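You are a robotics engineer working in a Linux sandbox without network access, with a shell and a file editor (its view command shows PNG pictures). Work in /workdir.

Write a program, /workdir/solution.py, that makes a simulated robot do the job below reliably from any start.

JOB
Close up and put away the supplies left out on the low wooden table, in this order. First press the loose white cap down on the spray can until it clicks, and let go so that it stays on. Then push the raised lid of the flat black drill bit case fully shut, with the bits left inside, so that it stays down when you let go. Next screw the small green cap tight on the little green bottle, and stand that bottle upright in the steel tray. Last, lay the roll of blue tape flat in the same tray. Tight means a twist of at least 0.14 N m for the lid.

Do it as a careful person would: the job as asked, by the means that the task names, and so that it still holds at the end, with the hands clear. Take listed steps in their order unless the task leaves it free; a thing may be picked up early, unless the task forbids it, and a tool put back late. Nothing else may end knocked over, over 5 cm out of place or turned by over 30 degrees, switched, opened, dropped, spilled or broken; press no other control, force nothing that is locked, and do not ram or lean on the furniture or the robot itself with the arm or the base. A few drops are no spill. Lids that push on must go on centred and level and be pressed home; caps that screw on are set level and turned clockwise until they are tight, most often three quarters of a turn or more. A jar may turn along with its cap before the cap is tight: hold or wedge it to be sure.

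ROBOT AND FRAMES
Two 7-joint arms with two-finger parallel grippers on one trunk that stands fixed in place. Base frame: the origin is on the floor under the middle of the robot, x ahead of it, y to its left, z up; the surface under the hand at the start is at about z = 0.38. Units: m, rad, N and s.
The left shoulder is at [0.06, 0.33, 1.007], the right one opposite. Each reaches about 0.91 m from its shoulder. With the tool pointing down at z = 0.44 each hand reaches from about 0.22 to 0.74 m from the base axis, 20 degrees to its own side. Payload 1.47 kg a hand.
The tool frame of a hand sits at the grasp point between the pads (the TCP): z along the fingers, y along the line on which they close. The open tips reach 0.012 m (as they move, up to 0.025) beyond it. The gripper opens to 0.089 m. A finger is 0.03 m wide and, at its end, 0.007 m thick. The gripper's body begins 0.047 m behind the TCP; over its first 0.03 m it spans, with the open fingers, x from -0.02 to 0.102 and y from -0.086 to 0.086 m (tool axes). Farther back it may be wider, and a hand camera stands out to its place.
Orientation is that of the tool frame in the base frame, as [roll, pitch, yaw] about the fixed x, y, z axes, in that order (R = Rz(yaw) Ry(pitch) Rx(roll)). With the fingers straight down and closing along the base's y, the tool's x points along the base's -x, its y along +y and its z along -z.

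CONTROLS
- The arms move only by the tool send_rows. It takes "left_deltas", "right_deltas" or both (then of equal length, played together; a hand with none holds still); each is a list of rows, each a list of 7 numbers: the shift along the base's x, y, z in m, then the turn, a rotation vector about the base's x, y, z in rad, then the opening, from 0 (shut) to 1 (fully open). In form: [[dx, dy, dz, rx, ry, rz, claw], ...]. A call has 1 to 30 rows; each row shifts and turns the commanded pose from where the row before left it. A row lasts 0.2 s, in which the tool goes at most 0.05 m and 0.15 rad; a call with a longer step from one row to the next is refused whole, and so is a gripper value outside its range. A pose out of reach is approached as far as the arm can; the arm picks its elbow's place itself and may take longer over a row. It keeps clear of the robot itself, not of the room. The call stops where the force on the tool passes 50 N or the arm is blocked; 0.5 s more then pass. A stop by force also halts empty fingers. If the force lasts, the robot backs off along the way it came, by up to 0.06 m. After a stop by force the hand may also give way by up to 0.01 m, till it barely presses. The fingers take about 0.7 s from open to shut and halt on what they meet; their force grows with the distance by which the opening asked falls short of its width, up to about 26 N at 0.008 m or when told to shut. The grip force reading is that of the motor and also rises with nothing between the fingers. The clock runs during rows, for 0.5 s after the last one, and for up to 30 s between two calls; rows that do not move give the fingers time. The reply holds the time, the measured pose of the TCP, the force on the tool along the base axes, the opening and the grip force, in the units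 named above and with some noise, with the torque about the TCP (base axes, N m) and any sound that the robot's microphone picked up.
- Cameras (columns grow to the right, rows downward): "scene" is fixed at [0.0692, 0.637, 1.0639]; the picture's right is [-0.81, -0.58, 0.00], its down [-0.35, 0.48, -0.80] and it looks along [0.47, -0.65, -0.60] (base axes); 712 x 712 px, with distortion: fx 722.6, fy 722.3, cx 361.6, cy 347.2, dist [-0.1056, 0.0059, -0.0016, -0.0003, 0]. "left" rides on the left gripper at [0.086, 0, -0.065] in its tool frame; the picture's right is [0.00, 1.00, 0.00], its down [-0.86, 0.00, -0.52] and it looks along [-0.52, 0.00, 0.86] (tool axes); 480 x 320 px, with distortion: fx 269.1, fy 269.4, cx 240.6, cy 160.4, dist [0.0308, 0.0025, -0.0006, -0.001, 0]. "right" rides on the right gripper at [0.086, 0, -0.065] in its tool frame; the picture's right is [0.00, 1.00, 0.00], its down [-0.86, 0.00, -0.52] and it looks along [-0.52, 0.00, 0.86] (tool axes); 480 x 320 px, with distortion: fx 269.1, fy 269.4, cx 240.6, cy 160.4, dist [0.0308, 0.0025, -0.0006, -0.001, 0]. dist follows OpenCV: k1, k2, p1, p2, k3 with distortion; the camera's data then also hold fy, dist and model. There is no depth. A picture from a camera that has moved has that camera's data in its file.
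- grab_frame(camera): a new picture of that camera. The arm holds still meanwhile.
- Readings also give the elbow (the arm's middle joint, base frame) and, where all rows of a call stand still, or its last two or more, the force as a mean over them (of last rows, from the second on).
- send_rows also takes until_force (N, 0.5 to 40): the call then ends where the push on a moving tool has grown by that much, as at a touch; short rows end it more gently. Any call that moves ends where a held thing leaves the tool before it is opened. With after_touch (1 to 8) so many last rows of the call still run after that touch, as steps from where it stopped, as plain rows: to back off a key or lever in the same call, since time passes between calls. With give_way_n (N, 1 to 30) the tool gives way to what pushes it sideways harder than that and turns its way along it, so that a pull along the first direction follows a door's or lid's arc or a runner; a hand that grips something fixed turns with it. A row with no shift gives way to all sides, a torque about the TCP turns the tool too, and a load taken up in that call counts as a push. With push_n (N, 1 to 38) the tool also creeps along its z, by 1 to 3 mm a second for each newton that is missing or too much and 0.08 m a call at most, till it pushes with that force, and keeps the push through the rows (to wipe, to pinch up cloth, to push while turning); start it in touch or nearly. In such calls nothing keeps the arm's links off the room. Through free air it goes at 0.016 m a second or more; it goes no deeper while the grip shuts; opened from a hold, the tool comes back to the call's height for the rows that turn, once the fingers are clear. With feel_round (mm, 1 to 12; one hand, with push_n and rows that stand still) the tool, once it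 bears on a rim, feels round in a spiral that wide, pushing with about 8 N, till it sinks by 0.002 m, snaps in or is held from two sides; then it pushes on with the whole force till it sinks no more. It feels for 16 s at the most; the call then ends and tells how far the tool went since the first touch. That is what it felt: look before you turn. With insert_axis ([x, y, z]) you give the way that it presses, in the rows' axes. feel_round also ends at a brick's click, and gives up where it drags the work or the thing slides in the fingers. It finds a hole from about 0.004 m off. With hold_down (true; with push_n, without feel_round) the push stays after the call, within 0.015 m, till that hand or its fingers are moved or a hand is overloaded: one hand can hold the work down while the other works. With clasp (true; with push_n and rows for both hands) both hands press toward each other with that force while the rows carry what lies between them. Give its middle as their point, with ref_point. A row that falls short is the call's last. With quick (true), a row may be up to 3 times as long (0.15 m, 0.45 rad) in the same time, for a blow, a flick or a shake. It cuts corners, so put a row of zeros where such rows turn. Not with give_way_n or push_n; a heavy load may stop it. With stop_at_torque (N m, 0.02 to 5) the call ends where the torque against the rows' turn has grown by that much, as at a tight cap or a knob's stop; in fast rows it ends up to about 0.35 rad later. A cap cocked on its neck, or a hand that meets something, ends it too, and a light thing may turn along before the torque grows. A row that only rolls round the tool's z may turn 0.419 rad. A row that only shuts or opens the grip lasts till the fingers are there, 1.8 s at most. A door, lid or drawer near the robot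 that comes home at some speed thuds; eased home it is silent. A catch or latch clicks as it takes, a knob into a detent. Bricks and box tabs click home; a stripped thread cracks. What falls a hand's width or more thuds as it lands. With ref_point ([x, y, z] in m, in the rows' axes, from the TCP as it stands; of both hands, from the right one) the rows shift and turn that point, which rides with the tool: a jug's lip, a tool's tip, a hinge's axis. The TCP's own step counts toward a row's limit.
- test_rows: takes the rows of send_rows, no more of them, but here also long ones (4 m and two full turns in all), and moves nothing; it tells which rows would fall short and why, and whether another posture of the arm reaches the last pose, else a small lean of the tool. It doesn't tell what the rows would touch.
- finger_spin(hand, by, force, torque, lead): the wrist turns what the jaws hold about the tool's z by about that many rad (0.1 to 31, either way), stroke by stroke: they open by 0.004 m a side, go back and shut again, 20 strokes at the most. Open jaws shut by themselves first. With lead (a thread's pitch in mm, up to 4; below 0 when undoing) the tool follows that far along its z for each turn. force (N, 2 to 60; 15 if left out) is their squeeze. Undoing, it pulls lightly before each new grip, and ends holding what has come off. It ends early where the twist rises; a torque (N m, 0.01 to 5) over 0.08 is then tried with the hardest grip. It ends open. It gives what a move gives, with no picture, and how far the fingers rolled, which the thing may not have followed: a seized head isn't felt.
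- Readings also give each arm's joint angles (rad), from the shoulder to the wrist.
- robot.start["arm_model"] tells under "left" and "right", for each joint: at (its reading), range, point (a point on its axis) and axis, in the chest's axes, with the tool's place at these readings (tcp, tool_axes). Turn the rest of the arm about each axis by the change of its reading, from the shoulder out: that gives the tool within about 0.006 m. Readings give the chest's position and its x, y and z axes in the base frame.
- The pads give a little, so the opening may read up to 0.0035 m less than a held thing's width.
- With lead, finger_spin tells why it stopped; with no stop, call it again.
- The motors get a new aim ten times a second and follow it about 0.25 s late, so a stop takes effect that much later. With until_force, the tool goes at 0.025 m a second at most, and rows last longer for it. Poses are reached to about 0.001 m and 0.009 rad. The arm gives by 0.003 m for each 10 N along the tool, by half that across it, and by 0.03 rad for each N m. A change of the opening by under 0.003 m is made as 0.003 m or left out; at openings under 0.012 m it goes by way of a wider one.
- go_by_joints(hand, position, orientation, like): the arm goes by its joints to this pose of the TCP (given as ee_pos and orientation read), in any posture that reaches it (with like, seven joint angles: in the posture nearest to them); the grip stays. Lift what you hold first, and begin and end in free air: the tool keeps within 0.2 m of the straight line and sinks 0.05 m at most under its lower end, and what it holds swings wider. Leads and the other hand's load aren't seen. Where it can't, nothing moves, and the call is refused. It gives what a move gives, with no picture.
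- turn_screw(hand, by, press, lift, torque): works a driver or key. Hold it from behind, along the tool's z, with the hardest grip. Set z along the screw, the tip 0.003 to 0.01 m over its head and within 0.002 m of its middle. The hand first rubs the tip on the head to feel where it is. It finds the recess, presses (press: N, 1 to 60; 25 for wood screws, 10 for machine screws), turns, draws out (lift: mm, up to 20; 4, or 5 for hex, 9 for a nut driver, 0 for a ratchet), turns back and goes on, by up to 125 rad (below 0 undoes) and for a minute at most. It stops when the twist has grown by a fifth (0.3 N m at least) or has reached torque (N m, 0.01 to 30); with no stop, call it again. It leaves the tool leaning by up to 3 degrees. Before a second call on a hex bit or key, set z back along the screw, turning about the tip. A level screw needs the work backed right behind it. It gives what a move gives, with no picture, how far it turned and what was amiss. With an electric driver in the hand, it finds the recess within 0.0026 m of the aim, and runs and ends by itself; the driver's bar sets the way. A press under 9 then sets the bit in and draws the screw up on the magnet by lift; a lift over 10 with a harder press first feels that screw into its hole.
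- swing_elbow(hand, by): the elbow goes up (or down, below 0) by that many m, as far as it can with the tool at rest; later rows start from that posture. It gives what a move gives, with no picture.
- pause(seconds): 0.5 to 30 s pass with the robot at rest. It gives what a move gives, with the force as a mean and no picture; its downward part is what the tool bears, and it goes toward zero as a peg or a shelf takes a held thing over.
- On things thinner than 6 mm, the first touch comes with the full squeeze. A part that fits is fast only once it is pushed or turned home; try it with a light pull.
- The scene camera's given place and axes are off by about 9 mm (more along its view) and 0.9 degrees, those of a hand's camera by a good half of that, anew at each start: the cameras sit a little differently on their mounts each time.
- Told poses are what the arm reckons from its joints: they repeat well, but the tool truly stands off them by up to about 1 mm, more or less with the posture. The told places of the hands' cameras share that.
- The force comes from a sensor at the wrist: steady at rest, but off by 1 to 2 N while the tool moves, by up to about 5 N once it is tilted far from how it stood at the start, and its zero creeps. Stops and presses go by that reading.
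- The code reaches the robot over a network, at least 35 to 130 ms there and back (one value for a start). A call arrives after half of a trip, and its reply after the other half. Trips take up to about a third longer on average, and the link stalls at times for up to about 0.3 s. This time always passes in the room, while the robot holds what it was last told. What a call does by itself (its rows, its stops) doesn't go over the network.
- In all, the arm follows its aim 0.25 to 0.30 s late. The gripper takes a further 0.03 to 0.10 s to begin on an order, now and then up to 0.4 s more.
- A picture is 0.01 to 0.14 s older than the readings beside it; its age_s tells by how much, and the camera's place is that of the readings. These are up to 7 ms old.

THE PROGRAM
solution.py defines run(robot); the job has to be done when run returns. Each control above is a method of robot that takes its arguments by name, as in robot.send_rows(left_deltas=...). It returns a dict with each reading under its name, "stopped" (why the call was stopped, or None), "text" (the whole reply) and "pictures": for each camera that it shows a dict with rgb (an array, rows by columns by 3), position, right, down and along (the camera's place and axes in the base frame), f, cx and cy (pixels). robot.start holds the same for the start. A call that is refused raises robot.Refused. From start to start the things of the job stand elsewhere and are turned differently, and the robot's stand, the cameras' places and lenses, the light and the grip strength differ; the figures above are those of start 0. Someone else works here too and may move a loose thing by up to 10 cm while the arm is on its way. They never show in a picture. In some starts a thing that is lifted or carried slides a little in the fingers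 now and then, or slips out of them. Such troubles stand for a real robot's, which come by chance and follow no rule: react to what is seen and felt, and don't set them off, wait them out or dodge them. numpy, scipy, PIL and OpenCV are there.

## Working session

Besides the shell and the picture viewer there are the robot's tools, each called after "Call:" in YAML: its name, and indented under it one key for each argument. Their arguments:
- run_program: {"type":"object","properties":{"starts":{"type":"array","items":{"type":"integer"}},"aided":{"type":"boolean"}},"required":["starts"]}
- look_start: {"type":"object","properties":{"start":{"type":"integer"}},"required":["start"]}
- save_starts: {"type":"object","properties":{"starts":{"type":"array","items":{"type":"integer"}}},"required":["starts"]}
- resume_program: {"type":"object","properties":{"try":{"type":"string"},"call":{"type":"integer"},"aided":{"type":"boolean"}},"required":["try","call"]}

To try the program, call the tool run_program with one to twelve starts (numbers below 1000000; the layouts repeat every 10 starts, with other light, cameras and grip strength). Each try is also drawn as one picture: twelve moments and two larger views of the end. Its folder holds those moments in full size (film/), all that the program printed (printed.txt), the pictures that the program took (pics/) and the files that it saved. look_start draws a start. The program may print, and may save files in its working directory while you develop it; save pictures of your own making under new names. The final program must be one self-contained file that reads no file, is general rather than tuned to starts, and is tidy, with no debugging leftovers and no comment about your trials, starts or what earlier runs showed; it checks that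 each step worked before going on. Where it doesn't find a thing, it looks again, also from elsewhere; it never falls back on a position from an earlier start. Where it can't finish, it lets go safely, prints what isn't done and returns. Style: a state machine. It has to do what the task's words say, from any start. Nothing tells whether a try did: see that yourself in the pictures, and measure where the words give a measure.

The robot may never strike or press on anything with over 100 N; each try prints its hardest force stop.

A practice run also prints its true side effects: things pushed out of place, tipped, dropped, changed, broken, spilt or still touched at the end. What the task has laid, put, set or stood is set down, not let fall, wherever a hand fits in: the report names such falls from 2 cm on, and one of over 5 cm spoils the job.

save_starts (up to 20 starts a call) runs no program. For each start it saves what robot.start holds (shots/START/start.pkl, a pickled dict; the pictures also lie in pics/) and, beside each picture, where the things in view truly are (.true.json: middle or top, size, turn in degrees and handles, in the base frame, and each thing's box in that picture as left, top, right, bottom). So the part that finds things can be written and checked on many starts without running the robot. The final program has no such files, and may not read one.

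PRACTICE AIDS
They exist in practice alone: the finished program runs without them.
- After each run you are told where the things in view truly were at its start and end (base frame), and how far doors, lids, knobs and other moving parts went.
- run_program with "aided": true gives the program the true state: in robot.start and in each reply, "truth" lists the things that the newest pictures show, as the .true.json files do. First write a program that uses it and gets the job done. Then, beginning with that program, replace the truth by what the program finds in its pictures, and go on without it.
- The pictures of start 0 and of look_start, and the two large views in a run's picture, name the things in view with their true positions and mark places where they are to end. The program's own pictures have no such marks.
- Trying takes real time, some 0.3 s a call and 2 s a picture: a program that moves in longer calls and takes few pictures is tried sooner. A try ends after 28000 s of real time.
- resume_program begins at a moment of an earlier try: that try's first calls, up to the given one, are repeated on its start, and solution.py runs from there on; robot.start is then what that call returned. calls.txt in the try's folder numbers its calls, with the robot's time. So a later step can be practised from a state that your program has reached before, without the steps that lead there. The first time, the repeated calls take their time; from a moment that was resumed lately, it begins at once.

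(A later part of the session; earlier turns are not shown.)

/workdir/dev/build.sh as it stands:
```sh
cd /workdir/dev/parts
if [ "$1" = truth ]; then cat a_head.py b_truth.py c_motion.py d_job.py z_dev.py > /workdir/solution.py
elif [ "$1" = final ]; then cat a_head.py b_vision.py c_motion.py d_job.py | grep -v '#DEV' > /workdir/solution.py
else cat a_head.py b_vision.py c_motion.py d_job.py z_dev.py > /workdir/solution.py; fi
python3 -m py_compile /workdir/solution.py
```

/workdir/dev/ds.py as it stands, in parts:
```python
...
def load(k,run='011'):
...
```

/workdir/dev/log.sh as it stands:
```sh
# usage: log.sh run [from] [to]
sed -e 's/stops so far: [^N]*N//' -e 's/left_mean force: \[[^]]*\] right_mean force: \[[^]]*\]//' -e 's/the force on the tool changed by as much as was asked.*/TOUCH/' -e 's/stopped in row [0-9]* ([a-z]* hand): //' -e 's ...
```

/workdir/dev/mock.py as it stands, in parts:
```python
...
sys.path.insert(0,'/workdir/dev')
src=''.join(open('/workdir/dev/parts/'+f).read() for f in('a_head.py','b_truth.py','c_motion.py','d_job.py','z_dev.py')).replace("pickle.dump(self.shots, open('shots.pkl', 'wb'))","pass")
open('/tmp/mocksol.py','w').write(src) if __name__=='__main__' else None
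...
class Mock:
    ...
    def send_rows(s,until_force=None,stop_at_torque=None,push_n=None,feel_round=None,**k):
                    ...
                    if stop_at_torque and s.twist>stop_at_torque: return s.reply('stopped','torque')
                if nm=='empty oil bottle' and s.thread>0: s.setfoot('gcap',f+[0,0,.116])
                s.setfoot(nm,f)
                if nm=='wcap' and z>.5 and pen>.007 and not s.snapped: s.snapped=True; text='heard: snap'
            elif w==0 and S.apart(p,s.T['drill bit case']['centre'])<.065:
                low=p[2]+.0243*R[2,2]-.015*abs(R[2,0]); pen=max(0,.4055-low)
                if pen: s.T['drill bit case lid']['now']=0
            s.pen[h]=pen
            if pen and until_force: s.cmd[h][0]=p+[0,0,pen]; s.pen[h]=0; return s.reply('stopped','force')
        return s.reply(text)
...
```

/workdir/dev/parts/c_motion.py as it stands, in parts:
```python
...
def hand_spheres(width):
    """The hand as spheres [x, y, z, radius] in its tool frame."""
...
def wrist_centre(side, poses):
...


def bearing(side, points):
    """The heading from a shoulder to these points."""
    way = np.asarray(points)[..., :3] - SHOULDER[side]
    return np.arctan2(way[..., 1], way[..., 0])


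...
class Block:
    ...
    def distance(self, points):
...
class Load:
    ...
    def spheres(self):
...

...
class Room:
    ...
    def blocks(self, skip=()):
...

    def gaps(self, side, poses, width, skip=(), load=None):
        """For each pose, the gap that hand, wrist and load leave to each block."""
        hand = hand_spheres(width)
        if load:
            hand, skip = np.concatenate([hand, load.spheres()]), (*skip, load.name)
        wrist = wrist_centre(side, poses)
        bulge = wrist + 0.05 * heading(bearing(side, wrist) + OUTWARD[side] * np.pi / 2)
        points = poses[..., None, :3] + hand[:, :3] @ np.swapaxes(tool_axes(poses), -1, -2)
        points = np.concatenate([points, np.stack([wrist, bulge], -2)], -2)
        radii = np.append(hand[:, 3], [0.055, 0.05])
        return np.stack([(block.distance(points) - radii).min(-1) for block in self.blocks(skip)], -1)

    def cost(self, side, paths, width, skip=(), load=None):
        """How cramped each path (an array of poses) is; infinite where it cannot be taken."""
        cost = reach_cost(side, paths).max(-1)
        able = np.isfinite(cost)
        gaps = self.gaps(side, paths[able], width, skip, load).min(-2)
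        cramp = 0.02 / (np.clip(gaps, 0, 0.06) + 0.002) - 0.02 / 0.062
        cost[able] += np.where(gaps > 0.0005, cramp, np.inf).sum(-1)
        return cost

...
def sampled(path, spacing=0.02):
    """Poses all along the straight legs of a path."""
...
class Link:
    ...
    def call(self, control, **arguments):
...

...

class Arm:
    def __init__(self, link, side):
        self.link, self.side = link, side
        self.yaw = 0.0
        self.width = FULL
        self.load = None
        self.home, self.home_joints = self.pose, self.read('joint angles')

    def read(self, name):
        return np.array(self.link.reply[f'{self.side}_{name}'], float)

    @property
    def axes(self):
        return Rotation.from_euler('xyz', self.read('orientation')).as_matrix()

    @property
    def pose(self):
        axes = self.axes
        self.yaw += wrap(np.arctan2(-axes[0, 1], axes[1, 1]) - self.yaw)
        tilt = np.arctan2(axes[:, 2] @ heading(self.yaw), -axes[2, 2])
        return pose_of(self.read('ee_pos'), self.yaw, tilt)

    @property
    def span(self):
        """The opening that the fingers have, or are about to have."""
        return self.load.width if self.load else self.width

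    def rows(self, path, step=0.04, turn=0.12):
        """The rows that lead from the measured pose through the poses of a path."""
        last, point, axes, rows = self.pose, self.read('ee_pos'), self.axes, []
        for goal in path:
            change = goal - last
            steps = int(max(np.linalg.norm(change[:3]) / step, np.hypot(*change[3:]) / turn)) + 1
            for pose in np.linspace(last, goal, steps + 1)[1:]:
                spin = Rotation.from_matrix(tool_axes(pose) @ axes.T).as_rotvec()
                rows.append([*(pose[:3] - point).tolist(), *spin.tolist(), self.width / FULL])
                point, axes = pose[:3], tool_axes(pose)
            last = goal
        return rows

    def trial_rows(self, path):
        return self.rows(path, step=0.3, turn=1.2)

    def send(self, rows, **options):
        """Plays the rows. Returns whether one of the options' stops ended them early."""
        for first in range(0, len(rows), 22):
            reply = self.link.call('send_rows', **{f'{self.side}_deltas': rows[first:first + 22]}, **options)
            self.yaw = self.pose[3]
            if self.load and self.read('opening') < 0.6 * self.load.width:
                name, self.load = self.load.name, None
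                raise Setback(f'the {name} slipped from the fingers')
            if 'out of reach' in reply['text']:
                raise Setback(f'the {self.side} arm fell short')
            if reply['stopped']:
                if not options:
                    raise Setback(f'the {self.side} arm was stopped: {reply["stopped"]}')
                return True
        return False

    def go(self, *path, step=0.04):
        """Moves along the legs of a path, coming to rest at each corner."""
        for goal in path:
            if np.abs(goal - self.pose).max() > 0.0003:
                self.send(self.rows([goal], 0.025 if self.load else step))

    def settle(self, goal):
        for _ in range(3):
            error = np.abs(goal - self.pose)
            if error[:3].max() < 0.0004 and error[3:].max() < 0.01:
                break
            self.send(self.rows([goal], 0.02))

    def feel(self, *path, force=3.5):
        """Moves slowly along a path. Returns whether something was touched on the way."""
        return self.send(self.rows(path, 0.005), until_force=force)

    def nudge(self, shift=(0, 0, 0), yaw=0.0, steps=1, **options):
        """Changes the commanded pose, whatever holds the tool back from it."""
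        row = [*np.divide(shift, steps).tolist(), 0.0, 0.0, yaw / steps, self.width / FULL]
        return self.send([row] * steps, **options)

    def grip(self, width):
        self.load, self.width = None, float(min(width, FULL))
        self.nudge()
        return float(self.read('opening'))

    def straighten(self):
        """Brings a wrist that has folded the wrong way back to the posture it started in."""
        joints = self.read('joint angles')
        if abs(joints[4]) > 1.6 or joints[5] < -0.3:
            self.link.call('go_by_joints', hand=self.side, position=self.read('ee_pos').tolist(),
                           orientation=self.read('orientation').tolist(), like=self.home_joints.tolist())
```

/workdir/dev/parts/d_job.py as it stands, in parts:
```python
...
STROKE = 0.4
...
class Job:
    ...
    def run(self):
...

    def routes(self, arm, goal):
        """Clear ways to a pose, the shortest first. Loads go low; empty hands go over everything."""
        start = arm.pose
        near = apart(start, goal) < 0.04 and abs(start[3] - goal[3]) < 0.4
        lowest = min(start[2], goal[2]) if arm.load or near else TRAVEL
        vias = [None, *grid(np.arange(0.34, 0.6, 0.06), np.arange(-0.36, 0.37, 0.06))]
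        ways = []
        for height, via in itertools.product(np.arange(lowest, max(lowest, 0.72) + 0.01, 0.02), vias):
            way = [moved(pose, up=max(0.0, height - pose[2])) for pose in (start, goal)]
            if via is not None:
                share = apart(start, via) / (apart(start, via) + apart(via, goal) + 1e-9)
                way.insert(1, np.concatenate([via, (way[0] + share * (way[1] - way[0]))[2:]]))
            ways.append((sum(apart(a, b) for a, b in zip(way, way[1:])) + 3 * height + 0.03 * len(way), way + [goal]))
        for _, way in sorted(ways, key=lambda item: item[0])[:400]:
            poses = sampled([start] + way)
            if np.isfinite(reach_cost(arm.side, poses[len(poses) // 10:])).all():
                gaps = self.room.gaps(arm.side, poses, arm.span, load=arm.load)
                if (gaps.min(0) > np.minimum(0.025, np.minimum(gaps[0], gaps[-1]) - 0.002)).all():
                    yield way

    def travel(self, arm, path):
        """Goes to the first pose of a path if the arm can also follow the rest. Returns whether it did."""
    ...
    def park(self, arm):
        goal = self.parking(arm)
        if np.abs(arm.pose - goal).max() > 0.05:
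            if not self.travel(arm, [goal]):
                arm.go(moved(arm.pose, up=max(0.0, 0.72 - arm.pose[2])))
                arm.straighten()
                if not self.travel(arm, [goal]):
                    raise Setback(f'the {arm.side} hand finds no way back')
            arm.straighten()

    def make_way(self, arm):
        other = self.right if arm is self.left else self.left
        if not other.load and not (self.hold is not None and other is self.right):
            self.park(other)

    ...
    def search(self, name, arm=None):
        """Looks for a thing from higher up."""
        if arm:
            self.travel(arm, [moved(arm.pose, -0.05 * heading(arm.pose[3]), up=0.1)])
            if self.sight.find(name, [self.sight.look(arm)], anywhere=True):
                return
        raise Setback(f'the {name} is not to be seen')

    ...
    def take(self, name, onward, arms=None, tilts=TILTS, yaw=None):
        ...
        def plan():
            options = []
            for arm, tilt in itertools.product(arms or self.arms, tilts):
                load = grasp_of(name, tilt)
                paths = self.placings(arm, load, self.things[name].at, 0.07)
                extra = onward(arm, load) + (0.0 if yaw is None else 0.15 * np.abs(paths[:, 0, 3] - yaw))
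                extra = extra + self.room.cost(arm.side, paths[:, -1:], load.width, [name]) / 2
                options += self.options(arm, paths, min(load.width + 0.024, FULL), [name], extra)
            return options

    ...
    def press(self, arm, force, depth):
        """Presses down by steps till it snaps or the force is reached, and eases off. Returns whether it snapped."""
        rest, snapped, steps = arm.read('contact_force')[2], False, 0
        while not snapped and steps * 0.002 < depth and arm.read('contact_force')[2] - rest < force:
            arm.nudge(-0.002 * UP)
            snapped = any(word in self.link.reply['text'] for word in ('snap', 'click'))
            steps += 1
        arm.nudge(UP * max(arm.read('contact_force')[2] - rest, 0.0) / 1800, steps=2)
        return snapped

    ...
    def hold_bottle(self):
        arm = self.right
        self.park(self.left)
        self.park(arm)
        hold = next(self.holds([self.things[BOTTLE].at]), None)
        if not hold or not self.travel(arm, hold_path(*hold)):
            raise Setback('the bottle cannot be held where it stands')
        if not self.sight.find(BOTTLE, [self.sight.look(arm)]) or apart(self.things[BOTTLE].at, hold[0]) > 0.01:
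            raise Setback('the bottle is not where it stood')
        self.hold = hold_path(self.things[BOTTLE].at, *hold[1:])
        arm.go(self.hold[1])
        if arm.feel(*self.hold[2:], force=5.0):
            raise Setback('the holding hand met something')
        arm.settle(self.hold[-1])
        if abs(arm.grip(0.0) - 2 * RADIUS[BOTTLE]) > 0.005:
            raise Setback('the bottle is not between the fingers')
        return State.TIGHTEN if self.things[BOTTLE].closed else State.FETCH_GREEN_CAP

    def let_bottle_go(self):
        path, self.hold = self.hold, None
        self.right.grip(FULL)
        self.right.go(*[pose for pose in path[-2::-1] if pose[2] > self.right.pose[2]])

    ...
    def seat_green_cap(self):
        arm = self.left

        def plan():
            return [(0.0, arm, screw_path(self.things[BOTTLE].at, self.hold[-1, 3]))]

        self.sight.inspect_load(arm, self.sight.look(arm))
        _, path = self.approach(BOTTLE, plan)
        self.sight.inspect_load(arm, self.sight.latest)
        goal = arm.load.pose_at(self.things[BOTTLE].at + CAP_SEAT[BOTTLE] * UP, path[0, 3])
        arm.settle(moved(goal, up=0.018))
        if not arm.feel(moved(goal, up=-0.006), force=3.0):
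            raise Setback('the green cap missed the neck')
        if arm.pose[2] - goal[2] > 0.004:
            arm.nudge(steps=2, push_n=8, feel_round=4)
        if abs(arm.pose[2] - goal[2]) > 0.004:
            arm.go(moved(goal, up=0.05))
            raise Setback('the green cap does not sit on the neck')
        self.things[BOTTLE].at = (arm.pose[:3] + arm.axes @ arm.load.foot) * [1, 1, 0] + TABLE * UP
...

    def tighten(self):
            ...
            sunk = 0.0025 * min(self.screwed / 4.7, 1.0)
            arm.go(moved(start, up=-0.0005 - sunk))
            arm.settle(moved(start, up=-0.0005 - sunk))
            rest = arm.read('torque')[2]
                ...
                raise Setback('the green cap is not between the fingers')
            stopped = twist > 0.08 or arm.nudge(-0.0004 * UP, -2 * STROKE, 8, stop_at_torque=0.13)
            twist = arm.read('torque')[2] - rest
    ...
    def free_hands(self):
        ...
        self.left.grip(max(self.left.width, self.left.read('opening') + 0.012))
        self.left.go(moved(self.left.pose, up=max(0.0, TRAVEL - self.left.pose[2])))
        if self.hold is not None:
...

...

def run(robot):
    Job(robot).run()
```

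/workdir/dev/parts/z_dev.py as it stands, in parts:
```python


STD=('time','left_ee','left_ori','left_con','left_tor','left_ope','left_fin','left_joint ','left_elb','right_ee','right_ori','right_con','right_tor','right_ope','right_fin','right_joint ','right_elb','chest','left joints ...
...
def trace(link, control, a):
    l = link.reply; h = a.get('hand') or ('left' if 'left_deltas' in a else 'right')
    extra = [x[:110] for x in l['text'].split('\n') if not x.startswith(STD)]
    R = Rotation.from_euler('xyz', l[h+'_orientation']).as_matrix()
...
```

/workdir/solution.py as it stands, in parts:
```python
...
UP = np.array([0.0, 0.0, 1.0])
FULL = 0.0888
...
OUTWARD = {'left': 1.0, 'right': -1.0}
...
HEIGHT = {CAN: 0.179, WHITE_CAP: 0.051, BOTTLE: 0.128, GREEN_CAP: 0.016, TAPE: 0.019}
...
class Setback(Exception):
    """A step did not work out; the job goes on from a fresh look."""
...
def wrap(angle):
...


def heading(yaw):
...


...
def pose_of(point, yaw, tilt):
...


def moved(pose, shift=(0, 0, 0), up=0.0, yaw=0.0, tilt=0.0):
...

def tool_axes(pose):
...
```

```bash
cd /workdir/dev/parts; python3 - <<'E'
s=open('c_motion.py').read()
a=s.index('    def gaps(self'); b=s.index('    def cost(self')
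s=s[:a]+'''    def gaps(self, side, poses, width, skip=(), load=None):
        """For each pose, the gap that hand, wrist and load leave to each block."""
        points, radii = spheres_at(side, poses, width, load)
        skip = (*skip, load.name) if load else skip
        return np.stack([(block.distance(points) - radii).min(-1) for block in self.blocks(skip)], -1)

'''+s[b:]
s=s.replace('''def bearing(side''','''def spheres_at(side, poses, width, load=None):
    """Middles and radii of the spheres that make up hand, load and wrist in these poses."""
    hand = np.concatenate([hand_spheres(width), load.spheres()]) if load else hand_spheres(width)
    wrist = wrist_centre(side, poses)
    bulge = wrist + 0.05 * heading(bearing(side, wrist) + OUTWARD[side] * np.pi / 2)
    points = poses[..., None, :3] + hand[:, :3] @ np.swapaxes(tool_axes(poses), -1, -2)
    return np.concatenate([points, np.stack([wrist, bulge], -2)], -2), np.append(hand[:, 3], [0.055, 0.05])


def bearing(side''')
a=s.index('class Arm:'); b=s.index('    def grip(self')
s=s[:a]+'''class Arm:
    """One arm. Rows count from the pose last commanded, so that pose is kept as `aim`."""

    def __init__(self, link, side):
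        self.link, self.side = link, side
        self.width = FULL
        self.load = None
        self.aim, self.aim_axes = np.zeros(5), None
        self.aim_at_reading()
        self.home, self.home_joints = self.pose, self.read('joint angles')

    def read(self, name):
        return np.array(self.link.reply[f'{self.side}_{name}'], float)

    @property
    def axes(self):
        return Rotation.from_euler('xyz', self.read('orientation')).as_matrix()

    @property
    def pose(self):
        axes = self.axes
        yaw = self.aim[3] + wrap(np.arctan2(-axes[0, 1], axes[1, 1]) - self.aim[3])
        return pose_of(self.read('ee_pos'), yaw, np.arctan2(axes[:, 2] @ heading(yaw), -axes[2, 2]))

    @property
    def span(self):
        """The opening that the fingers have, or are about to have."""
        return self.load.width if self.load else self.width

    def aim_at_reading(self):
        self.aim, self.aim_axes = self.pose, self.axes

    def gap_to(self, other, poses):
        """How far this hand would be from the other hand in each of these poses."""
        points, radii = spheres_at(self.side, poses, self.span, self.load)
        others, other_radii = (part[:-2] for part in spheres_at(other.side, other.pose, other.read('opening')))
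        return (np.linalg.norm(points[..., None, :] - others, axis=-1) - radii[:, None] - other_radii).min((-1, -2))

    def steps(self, path, step, turn):
        """A path cut into one pose for each row."""
        poses = [self.aim]
        for goal in path:
            change = goal - poses[-1]
            count = int(max(np.linalg.norm(change[:3]) / step, np.hypot(*change[3:]) / turn)) + 1
            poses += list(np.linspace(poses[-1], goal, count + 1)[1:])
        return np.array(poses[1:])

    def rows(self, poses):
        shifts = np.diff(poses[:, :3], axis=0, prepend=[self.aim[:3]])
        axes = np.concatenate([[self.aim_axes], tool_axes(poses)])
        spins = Rotation.from_matrix(axes[1:] @ np.swapaxes(axes[:-1], 1, 2)).as_rotvec()
        return np.column_stack([shifts, spins, np.full(len(poses), self.width / FULL)]).tolist()

    def trial_rows(self, path):
        return self.rows(self.steps(path, 0.3, 1.2))

    def send(self, poses, **options):
        """Plays one row for each pose. Returns whether one of the options' stops ended them early."""
        for first in range(0, len(poses), 24):
            part = poses[first:first + 24]
            reply = self.link.call('send_rows', **{f'{self.side}_deltas': self.rows(part)}, **options)
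            fell_short = 'out of reach' in reply['text']
            if reply['stopped'] and "row's line" in reply['stopped']:
                line = sampled([self.aim, *part], 0.0002)
                self.aim = line[np.argmin(np.linalg.norm(line[:, :3] - self.read('ee_pos'), axis=1))]
                self.aim_axes = tool_axes(self.aim)
            elif reply['stopped'] or fell_short:
                self.aim_at_reading()
            else:
                self.aim, self.aim_axes = part[-1], tool_axes(part[-1])
            if self.load and self.read('opening') < 0.6 * self.load.width:
                name, self.load = self.load.name, None
                raise Setback(f'the {name} slipped from the fingers')
            if fell_short or reply['stopped'] and not options:
                raise Setback(f'the {self.side} arm did not get through: {reply["stopped"] or "out of reach"}')
            if reply['stopped']:
                return True
        return False

    def go(self, *path):
        """Moves along the legs of a path, coming to rest at each corner."""
        for goal in path:
            if np.abs(goal - self.aim).max() > 0.0002:
                self.send(self.steps([goal], 0.025 if self.load else 0.04, 0.115))

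    def settle(self, goal):
        """Goes to a pose in free air and makes up for what the arm is off by."""
        self.go(goal)
        if np.linalg.norm((goal - self.pose)[:3]) > 0.0015:
            self.aim = self.aim + 0.7 * (self.pose - self.aim) * [1, 1, 1, 0, 0]
            self.go(goal)

    def feel(self, *path, force=3.5):
        """Moves slowly along a path. Returns whether something was touched on the way."""
        return self.send(self.steps(path, 0.005, 0.1), until_force=force)

    def nudge(self, up=0.0, yaw=0.0, rows=1, **options):
        """Changes the commanded pose, whatever holds the tool back from it."""
        return self.send(np.linspace(self.aim, moved(self.aim, up=up, yaw=yaw), rows + 1)[1:], **options)

'''+s[b:]
s=s.replace('''like=self.home_joints.tolist())
''','''like=self.home_joints.tolist())
            self.aim = pose_of(self.aim[:3], wrap(self.aim[3]), self.aim[4])
            self.aim_at_reading()
''')
open('c_motion.py','w').write(s)

s=open('d_job.py').read()
s=s.replace('''                gaps = self.room.gaps(arm.side, poses, arm.span, load=arm.load)
                if (gaps.min(0) > np.minimum(0.025, np.minimum(gaps[0], gaps[-1]) - 0.002)).all():
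''','''                gaps = self.room.gaps(arm.side, poses, arm.span, load=arm.load)
                gaps = np.column_stack([gaps, arm.gap_to(self.other(arm), poses)])
                needed = np.minimum(0.025, np.minimum(gaps[0], gaps[-1]) - 0.002)
                if (gaps.min(0) > needed).all() and gaps[-1, -1] > 0:
''')
s=s.replace('''        other = self.right if arm is self.left else self.left
''','''        other = self.other(arm)
''')
s=s.replace('''    def routes(self''','''    def other(self, arm):
        return self.right if arm is self.left else self.left

    def routes(self''')
s=s.replace("start = arm.pose\n        near","start = arm.aim\n        near")
s=s.replace("arm.nudge(-0.002 * UP)","arm.nudge(up=-0.002)")
s=s.replace("arm.nudge(UP * max(arm.read('contact_force')[2] - rest, 0.0) / 1800, steps=2)","arm.nudge(up=max(arm.pose[2] - arm.aim[2], 0.0) + max(arm.read('contact_force')[2] - rest, 0.0) * 0.0003, rows=2)")
s=s.replace("arm.nudge(steps=2, push_n=8, feel_round=4)","arm.nudge(rows=2, push_n=8, feel_round=4)")
s=s.replace("arm.nudge(-0.0004 * UP, -2 * STROKE, 8, stop_at_torque=0.13)","arm.nudge(-0.0004, -2 * STROKE, 8, stop_at_torque=0.13)")
s=s.replace("            arm.go(moved(start, up=-0.0005 - sunk))\n","")
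s=s.replace("moved(arm.pose, up","moved(arm.aim, up").replace("moved(arm.pose, -0.05","moved(arm.aim, -0.05").replace("moved(self.left.pose, up","moved(self.left.aim, up")
s=s.replace('''        path, self.hold = self.hold, None
''','''        self.park(self.left)
        path, self.hold = self.hold, None
''')
s=s.replace("extra = extra + self.room.cost(arm.side, paths[:, -1:], load.width, [name]) / 2","extra = extra + self.room.cost(arm.side, paths[:, -1:], load.width, [name]) / 2\n                extra = extra + (4 * tilt if HEIGHT[name] < 0.03 else 0.0)")
open('d_job.py','w').write(s)
s=open('../mock.py').read()
s=s.replace("s.reply('stopped','force')","s.reply('stopped',\"row's line\")")
open('../mock.py','w').write(s)
s=open('z_dev.py').read()
s=s.replace("not x.startswith(STD)","not x.startswith(STD + ('stops so', 'left_mean', 'right_mean'))").replace("x[:110]","x[:150]")
open('z_dev.py','w').write(s)
E
cd ..; export OMP_NUM_THREADS=1; timeout 550 python3 mock.py 0 10 | cut -c1-260; sh build.sh truth; sed -i 's/^def run(robot):/def run(robot):\n    import sys; sys.stdout=open("log.txt","w",buffering=1)/' ../solution.py; sed -i 's#/printed.txt#/log.txt#' log.sh; cat >> build.sh <<'E'
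[ "$1" = final ] || sed -i 's/^def run(robot):/def run(robot):\n    import sys; sys.stdout=open("log.txt","w",buffering=1)/' /workdir/solution.py
E
```

```text
0 DONE t=204 calls=135 cpu=5 1.02 0.67 0.56 0.81 1.24 0.89 0.81 0.61 0.00 10.82 10.80 7.58 7.33 
1 DONE t=211 calls=138 cpu=6 1.24 0.71 0.53 1.25 2.21 1.12 1.25 0.66 0.00 10.94 10.69 8.03 7.89 
2 DONE t=197 calls=136 cpu=5 0.63 0.16 0.61 1.34 1.87 1.47 1.34 0.75 0.00 10.78 10.56 7.63 7.40 
3 DONE t=323 calls=210 cpu=49 0.76 0.97 0.99 1.01 1.01 0.46 0.47 0.47 0.51 0.73 0.75 0.78 0.79 0.83 0.89 0.49 0.52 0.16 0.35 1.09 1.13 0.75 1.09 0.69 0.00 11.32 11.13 8.47 8.29 9.41 11.89 16.78 0.21 8.33 8.26 9.37 11.85 16.74 0.21 8.15 8.34 setback: no clear w
4 DONE t=199 calls=136 cpu=6 1.72 1.10 0.62 1.17 1.59 1.27 1.17 0.65 0.00 11.37 11.14 8.57 7.88 
5 DONE t=204 calls=137 cpu=6 0.97 0.54 1.92 1.75 1.27 0.95 1.75 0.66 0.00 11.02 10.82 8.49 7.81 
6 DONE t=206 calls=136 cpu=6 0.89 0.25 0.74 2.86 1.59 1.17 2.86 0.65 0.00 11.13 11.07 7.88 7.59 
7 DONE t=211 calls=137 cpu=16 0.87 0.90 0.53 0.59 0.72 0.77 0.78 1.05 0.79 1.32 2.59 1.71 1.32 0.65 0.00 10.72 10.51 8.18 7.55 
8 DONE t=195 calls=135 cpu=5 1.19 0.78 1.28 3.10 2.73 2.05 3.10 1.03 0.00 11.08 10.93 7.87 7.70 
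9 DONE t=205 calls=137 cpu=6 1.23 0.78 0.52 1.15 1.33 0.92 1.15 0.67 0.00 10.95 11.01 7.52 7.16 
```

```bash
cd /workdir; ls; ls dev dev/parts; wc -l dev/parts/*; cat dev/build.sh
```

```text
__pycache__
dev
pics
runs
shots
solution.py
start0
dev:
__pycache__
build.sh
ds.py
geo.py
hold_map.py
kin.py
lay.py
lib.py
log.sh
mock.py
mont.py
parts
showhold.py
t1.py

dev/parts:
a_head.py
b_truth.py
c_motion.py
d_job.py
z_dev.py
   90 dev/parts/a_head.py
   50 dev/parts/b_truth.py
  322 dev/parts/c_motion.py
  618 dev/parts/d_job.py
    9 dev/parts/z_dev.py
 1089 total
cd /workdir/dev/parts
if [ "$1" = truth ]; then cat a_head.py b_truth.py c_motion.py d_job.py z_dev.py > /workdir/solution.py
elif [ "$1" = final ]; then cat a_head.py b_vision.py c_motion.py d_job.py | grep -v '#DEV' > /workdir/solution.py
else cat a_head.py b_vision.py c_motion.py d_job.py z_dev.py > /workdir/solution.py; fi
python3 -m py_compile /workdir/solution.py
[ "$1" = final ] || sed -i 's/^def run(robot):/def run(robot):\n    import sys; sys.stdout=open("log.txt","w",buffering=1)/' /workdir/solution.py
```

```bash
cd /workdir/dev; cat parts/a_head.py parts/b_truth.py
```

```text
"""Closes up the supplies on the low table and puts them away, as a state machine.

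A hand's pose is [x, y, z, yaw, tilt]: yaw is the heading that points away from the hand's
camera, and tilt swings the fingers from straight down toward that heading. The fingers
always close along a level line, so a thing that is held stays upright at any yaw.
"""
import enum
import itertools
from dataclasses import dataclass, field

import cv2
import numpy as np
from scipy.spatial.transform import Rotation

TABLE = 0.38
UP = np.array([0.0, 0.0, 1.0])
FULL = 0.0888
SHOULDER = {'left': np.array([0.06, 0.33, 1.007]), 'right': np.array([0.06, -0.33, 1.007])}
OUTWARD = {'left': 1.0, 'right': -1.0}

CAN, WHITE_CAP, CASE = 'spray can', 'white cap', 'drill bit case'
BOTTLE, GREEN_CAP, TAPE, TRAY = 'bottle', 'green cap', 'tape', 'tray'
RADIUS = {CAN: 0.033, WHITE_CAP: 0.033, BOTTLE: 0.022, GREEN_CAP: 0.014, TAPE: 0.031}
HEIGHT = {CAN: 0.179, WHITE_CAP: 0.051, BOTTLE: 0.128, GREEN_CAP: 0.016, TAPE: 0.019}
CAP_SEAT = {CAN: 0.147, BOTTLE: 0.118}
NECK = 0.011
# The height on a thing's axis at which the pads take it, and how far past the TCP that point lies.
GRASP = {WHITE_CAP: (0.038, 0.0), BOTTLE: (0.119, 0.012), GREEN_CAP: (0.0105, 0.018), TAPE: (0.011, 0.014)}
CASE_SIZE = (0.028, 0.06, 0.02)
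TRAY_FLOOR, TRAY_RIM = (0.071, 0.046, 0.004), (0.08, 0.055, 0.025)


class Setback(Exception):
    """A step did not work out; the job goes on from a fresh look."""


@dataclass
class Thing:
    """Where a thing is: the middle of its foot, its turn, and the way its own top points."""
    name: str
    at: np.ndarray
    yaw: float = 0.0
    axis: np.ndarray = field(default_factory=UP.copy)
    lid: float = 0.0
    closed: bool = False


def unit(v):
    return v / (np.linalg.norm(v, axis=-1, keepdims=True) + 1e-12)


def wrap(angle):
    return (angle + np.pi) % (2 * np.pi) - np.pi


def heading(yaw):
    return np.stack([np.cos(yaw), np.sin(yaw), np.zeros_like(yaw)], -1)


def turned(yaw):
    return Rotation.from_euler('z', yaw).as_matrix()


def apart(a, b):
    return np.linalg.norm(np.asarray(a)[..., :2] - np.asarray(b)[..., :2], axis=-1)


def grid(*values):
    return np.array(list(itertools.product(*values)), float)


def pose_of(point, yaw, tilt):
    yaw, tilt, _ = np.broadcast_arrays(yaw, tilt, np.asarray(point)[..., 0])
    return np.concatenate([np.broadcast_to(point, yaw.shape + (3,)), yaw[..., None], tilt[..., None]], -1)


def moved(pose, shift=(0, 0, 0), up=0.0, yaw=0.0, tilt=0.0):
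    return pose + pose_of(np.asarray(shift) + up * UP, yaw, tilt)


def tool_axes(pose):
    ahead, tilt = heading(pose[..., 3]), pose[..., 4, None]
    x = -np.cos(tilt) * ahead - np.sin(tilt) * UP
    z = np.sin(tilt) * ahead - np.cos(tilt) * UP
    return np.stack([x, np.cross(z, x), z], -1)


def tip_length(width):
    """How far the fingertips reach past the TCP at this opening."""
    return np.sqrt(0.055 ** 2 - (width / 2 - 0.0089) ** 2) - 0.030


import pickle
class Sight:
    """truth stand-in"""
    NAMES = {'spray can': CAN, 'empty oil bottle': BOTTLE, 'insulating tape': TAPE, 'parts tray': TRAY, 'drill bit case': CASE}
    def __init__(self, robot, room):
        self.robot, self.room, self.T, self.shots = robot, room, {}, []
        for c, p in robot.start['pictures'].items(): self.shots.append(dict(cam=c, pic=p, truth=robot.start['truth'], tag='start', pose=None if c=='scene' else (np.array(robot.start[c+'_ee_pos']), Rotation.from_euler('xyz', robot.start[c+'_orientation']).as_matrix()), opening=robot.start.get(c+'_opening')))
        self.note(robot.start['truth']); self.first = True
    def note(self, truth):
        seen = {}
        for t in truth:
            n = t['name']
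            n = (WHITE_CAP if t['size'][0] > 0.05 else GREEN_CAP) if n == 'lid' else self.NAMES.get(n, n)
            if n in RADIUS and n in self.T and (apart(t['centre'], self.T[n]['centre']) > 0.004 or abs(t['tilt'] - self.T[n]['tilt']) > 1): print('    truth', n, t['centre'], 'tilt', t['tilt'])
            self.T[n] = seen[n] = t
        return seen
    def look(self, arm):
        r = self.robot.grab_frame(camera=arm.side)
        self.shots.append(dict(cam=arm.side, pic=r['pictures'][arm.side], truth=r['truth'], pose=(arm.pose[:3], arm.axes), opening=float(arm.read('opening')), load=arm.load and arm.load.name, tag=''))
        pickle.dump(self.shots, open('shots.pkl', 'wb'))
        self.latest = self.note(r['truth']); return self.latest
    def find(self, name, views, anywhere=False):
        if not any(name in v for v in views): print('    unseen', name); return False
        self.put(name); return True
    def put(self, name):
        t = self.T[name]; th = Thing(name, np.array([*t['centre'][:2], max(t['foot_top_z'][0], TABLE)]))
        if name == TRAY:
            th.yaw = np.radians(t['yaw']); self.room.bolts = [np.array([-0.04, 0.041, 0]), np.array([0.009, 0.041, 0])]
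        if name == CASE:
            th.yaw = np.radians(t['yaw'] + 90); th.lid = np.radians(self.T['drill bit case lid']['now']); th.closed = th.lid < 0.03
        for a, b in ((CAN, WHITE_CAP), (BOTTLE, GREEN_CAP)):
            on = apart(self.T[a]['centre'], self.T[b]['centre']) < 0.012 and abs(self.T[b]['foot_top_z'][0] - self.T[a]['foot_top_z'][0] - CAP_SEAT[a]) < 0.006
            if name == a: th.closed = on
            if name == b and on: self.room.things.pop(name, None); return
        if t.get('tilt', 0) > 8: print('    FALLEN', name, t); raise SystemExit
        self.room.things[name] = th
    def survey(self, views):
        for n in (CAN, WHITE_CAP, CASE, BOTTLE, GREEN_CAP, TAPE, TRAY): self.put(n)
        if self.first:
            self.first = False
            A = -0.579; self.room.wall = (A, 0.614 + (np.array(self.T['drill bit case lid']['pivot'][:2]) - [0.538, 0.06]) @ heading(A)[:2] - 0.01)
            self.room.footprints = [t.at for t in self.room.things.values()]
    def inspect_load(self, arm, view):
        t = view.get(arm.load.name)
        if t:
            foot = (np.array(t['centre']) - UP * t['size'][2] / 2 - arm.pose[:3]) @ arm.axes
            print('    in hand', arm.load.name, 'change', foot - arm.load.foot, 'tilt', t['tilt'])
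            if np.abs(foot - arm.load.foot).max() > 0.0015: arm.load.foot = foot
```

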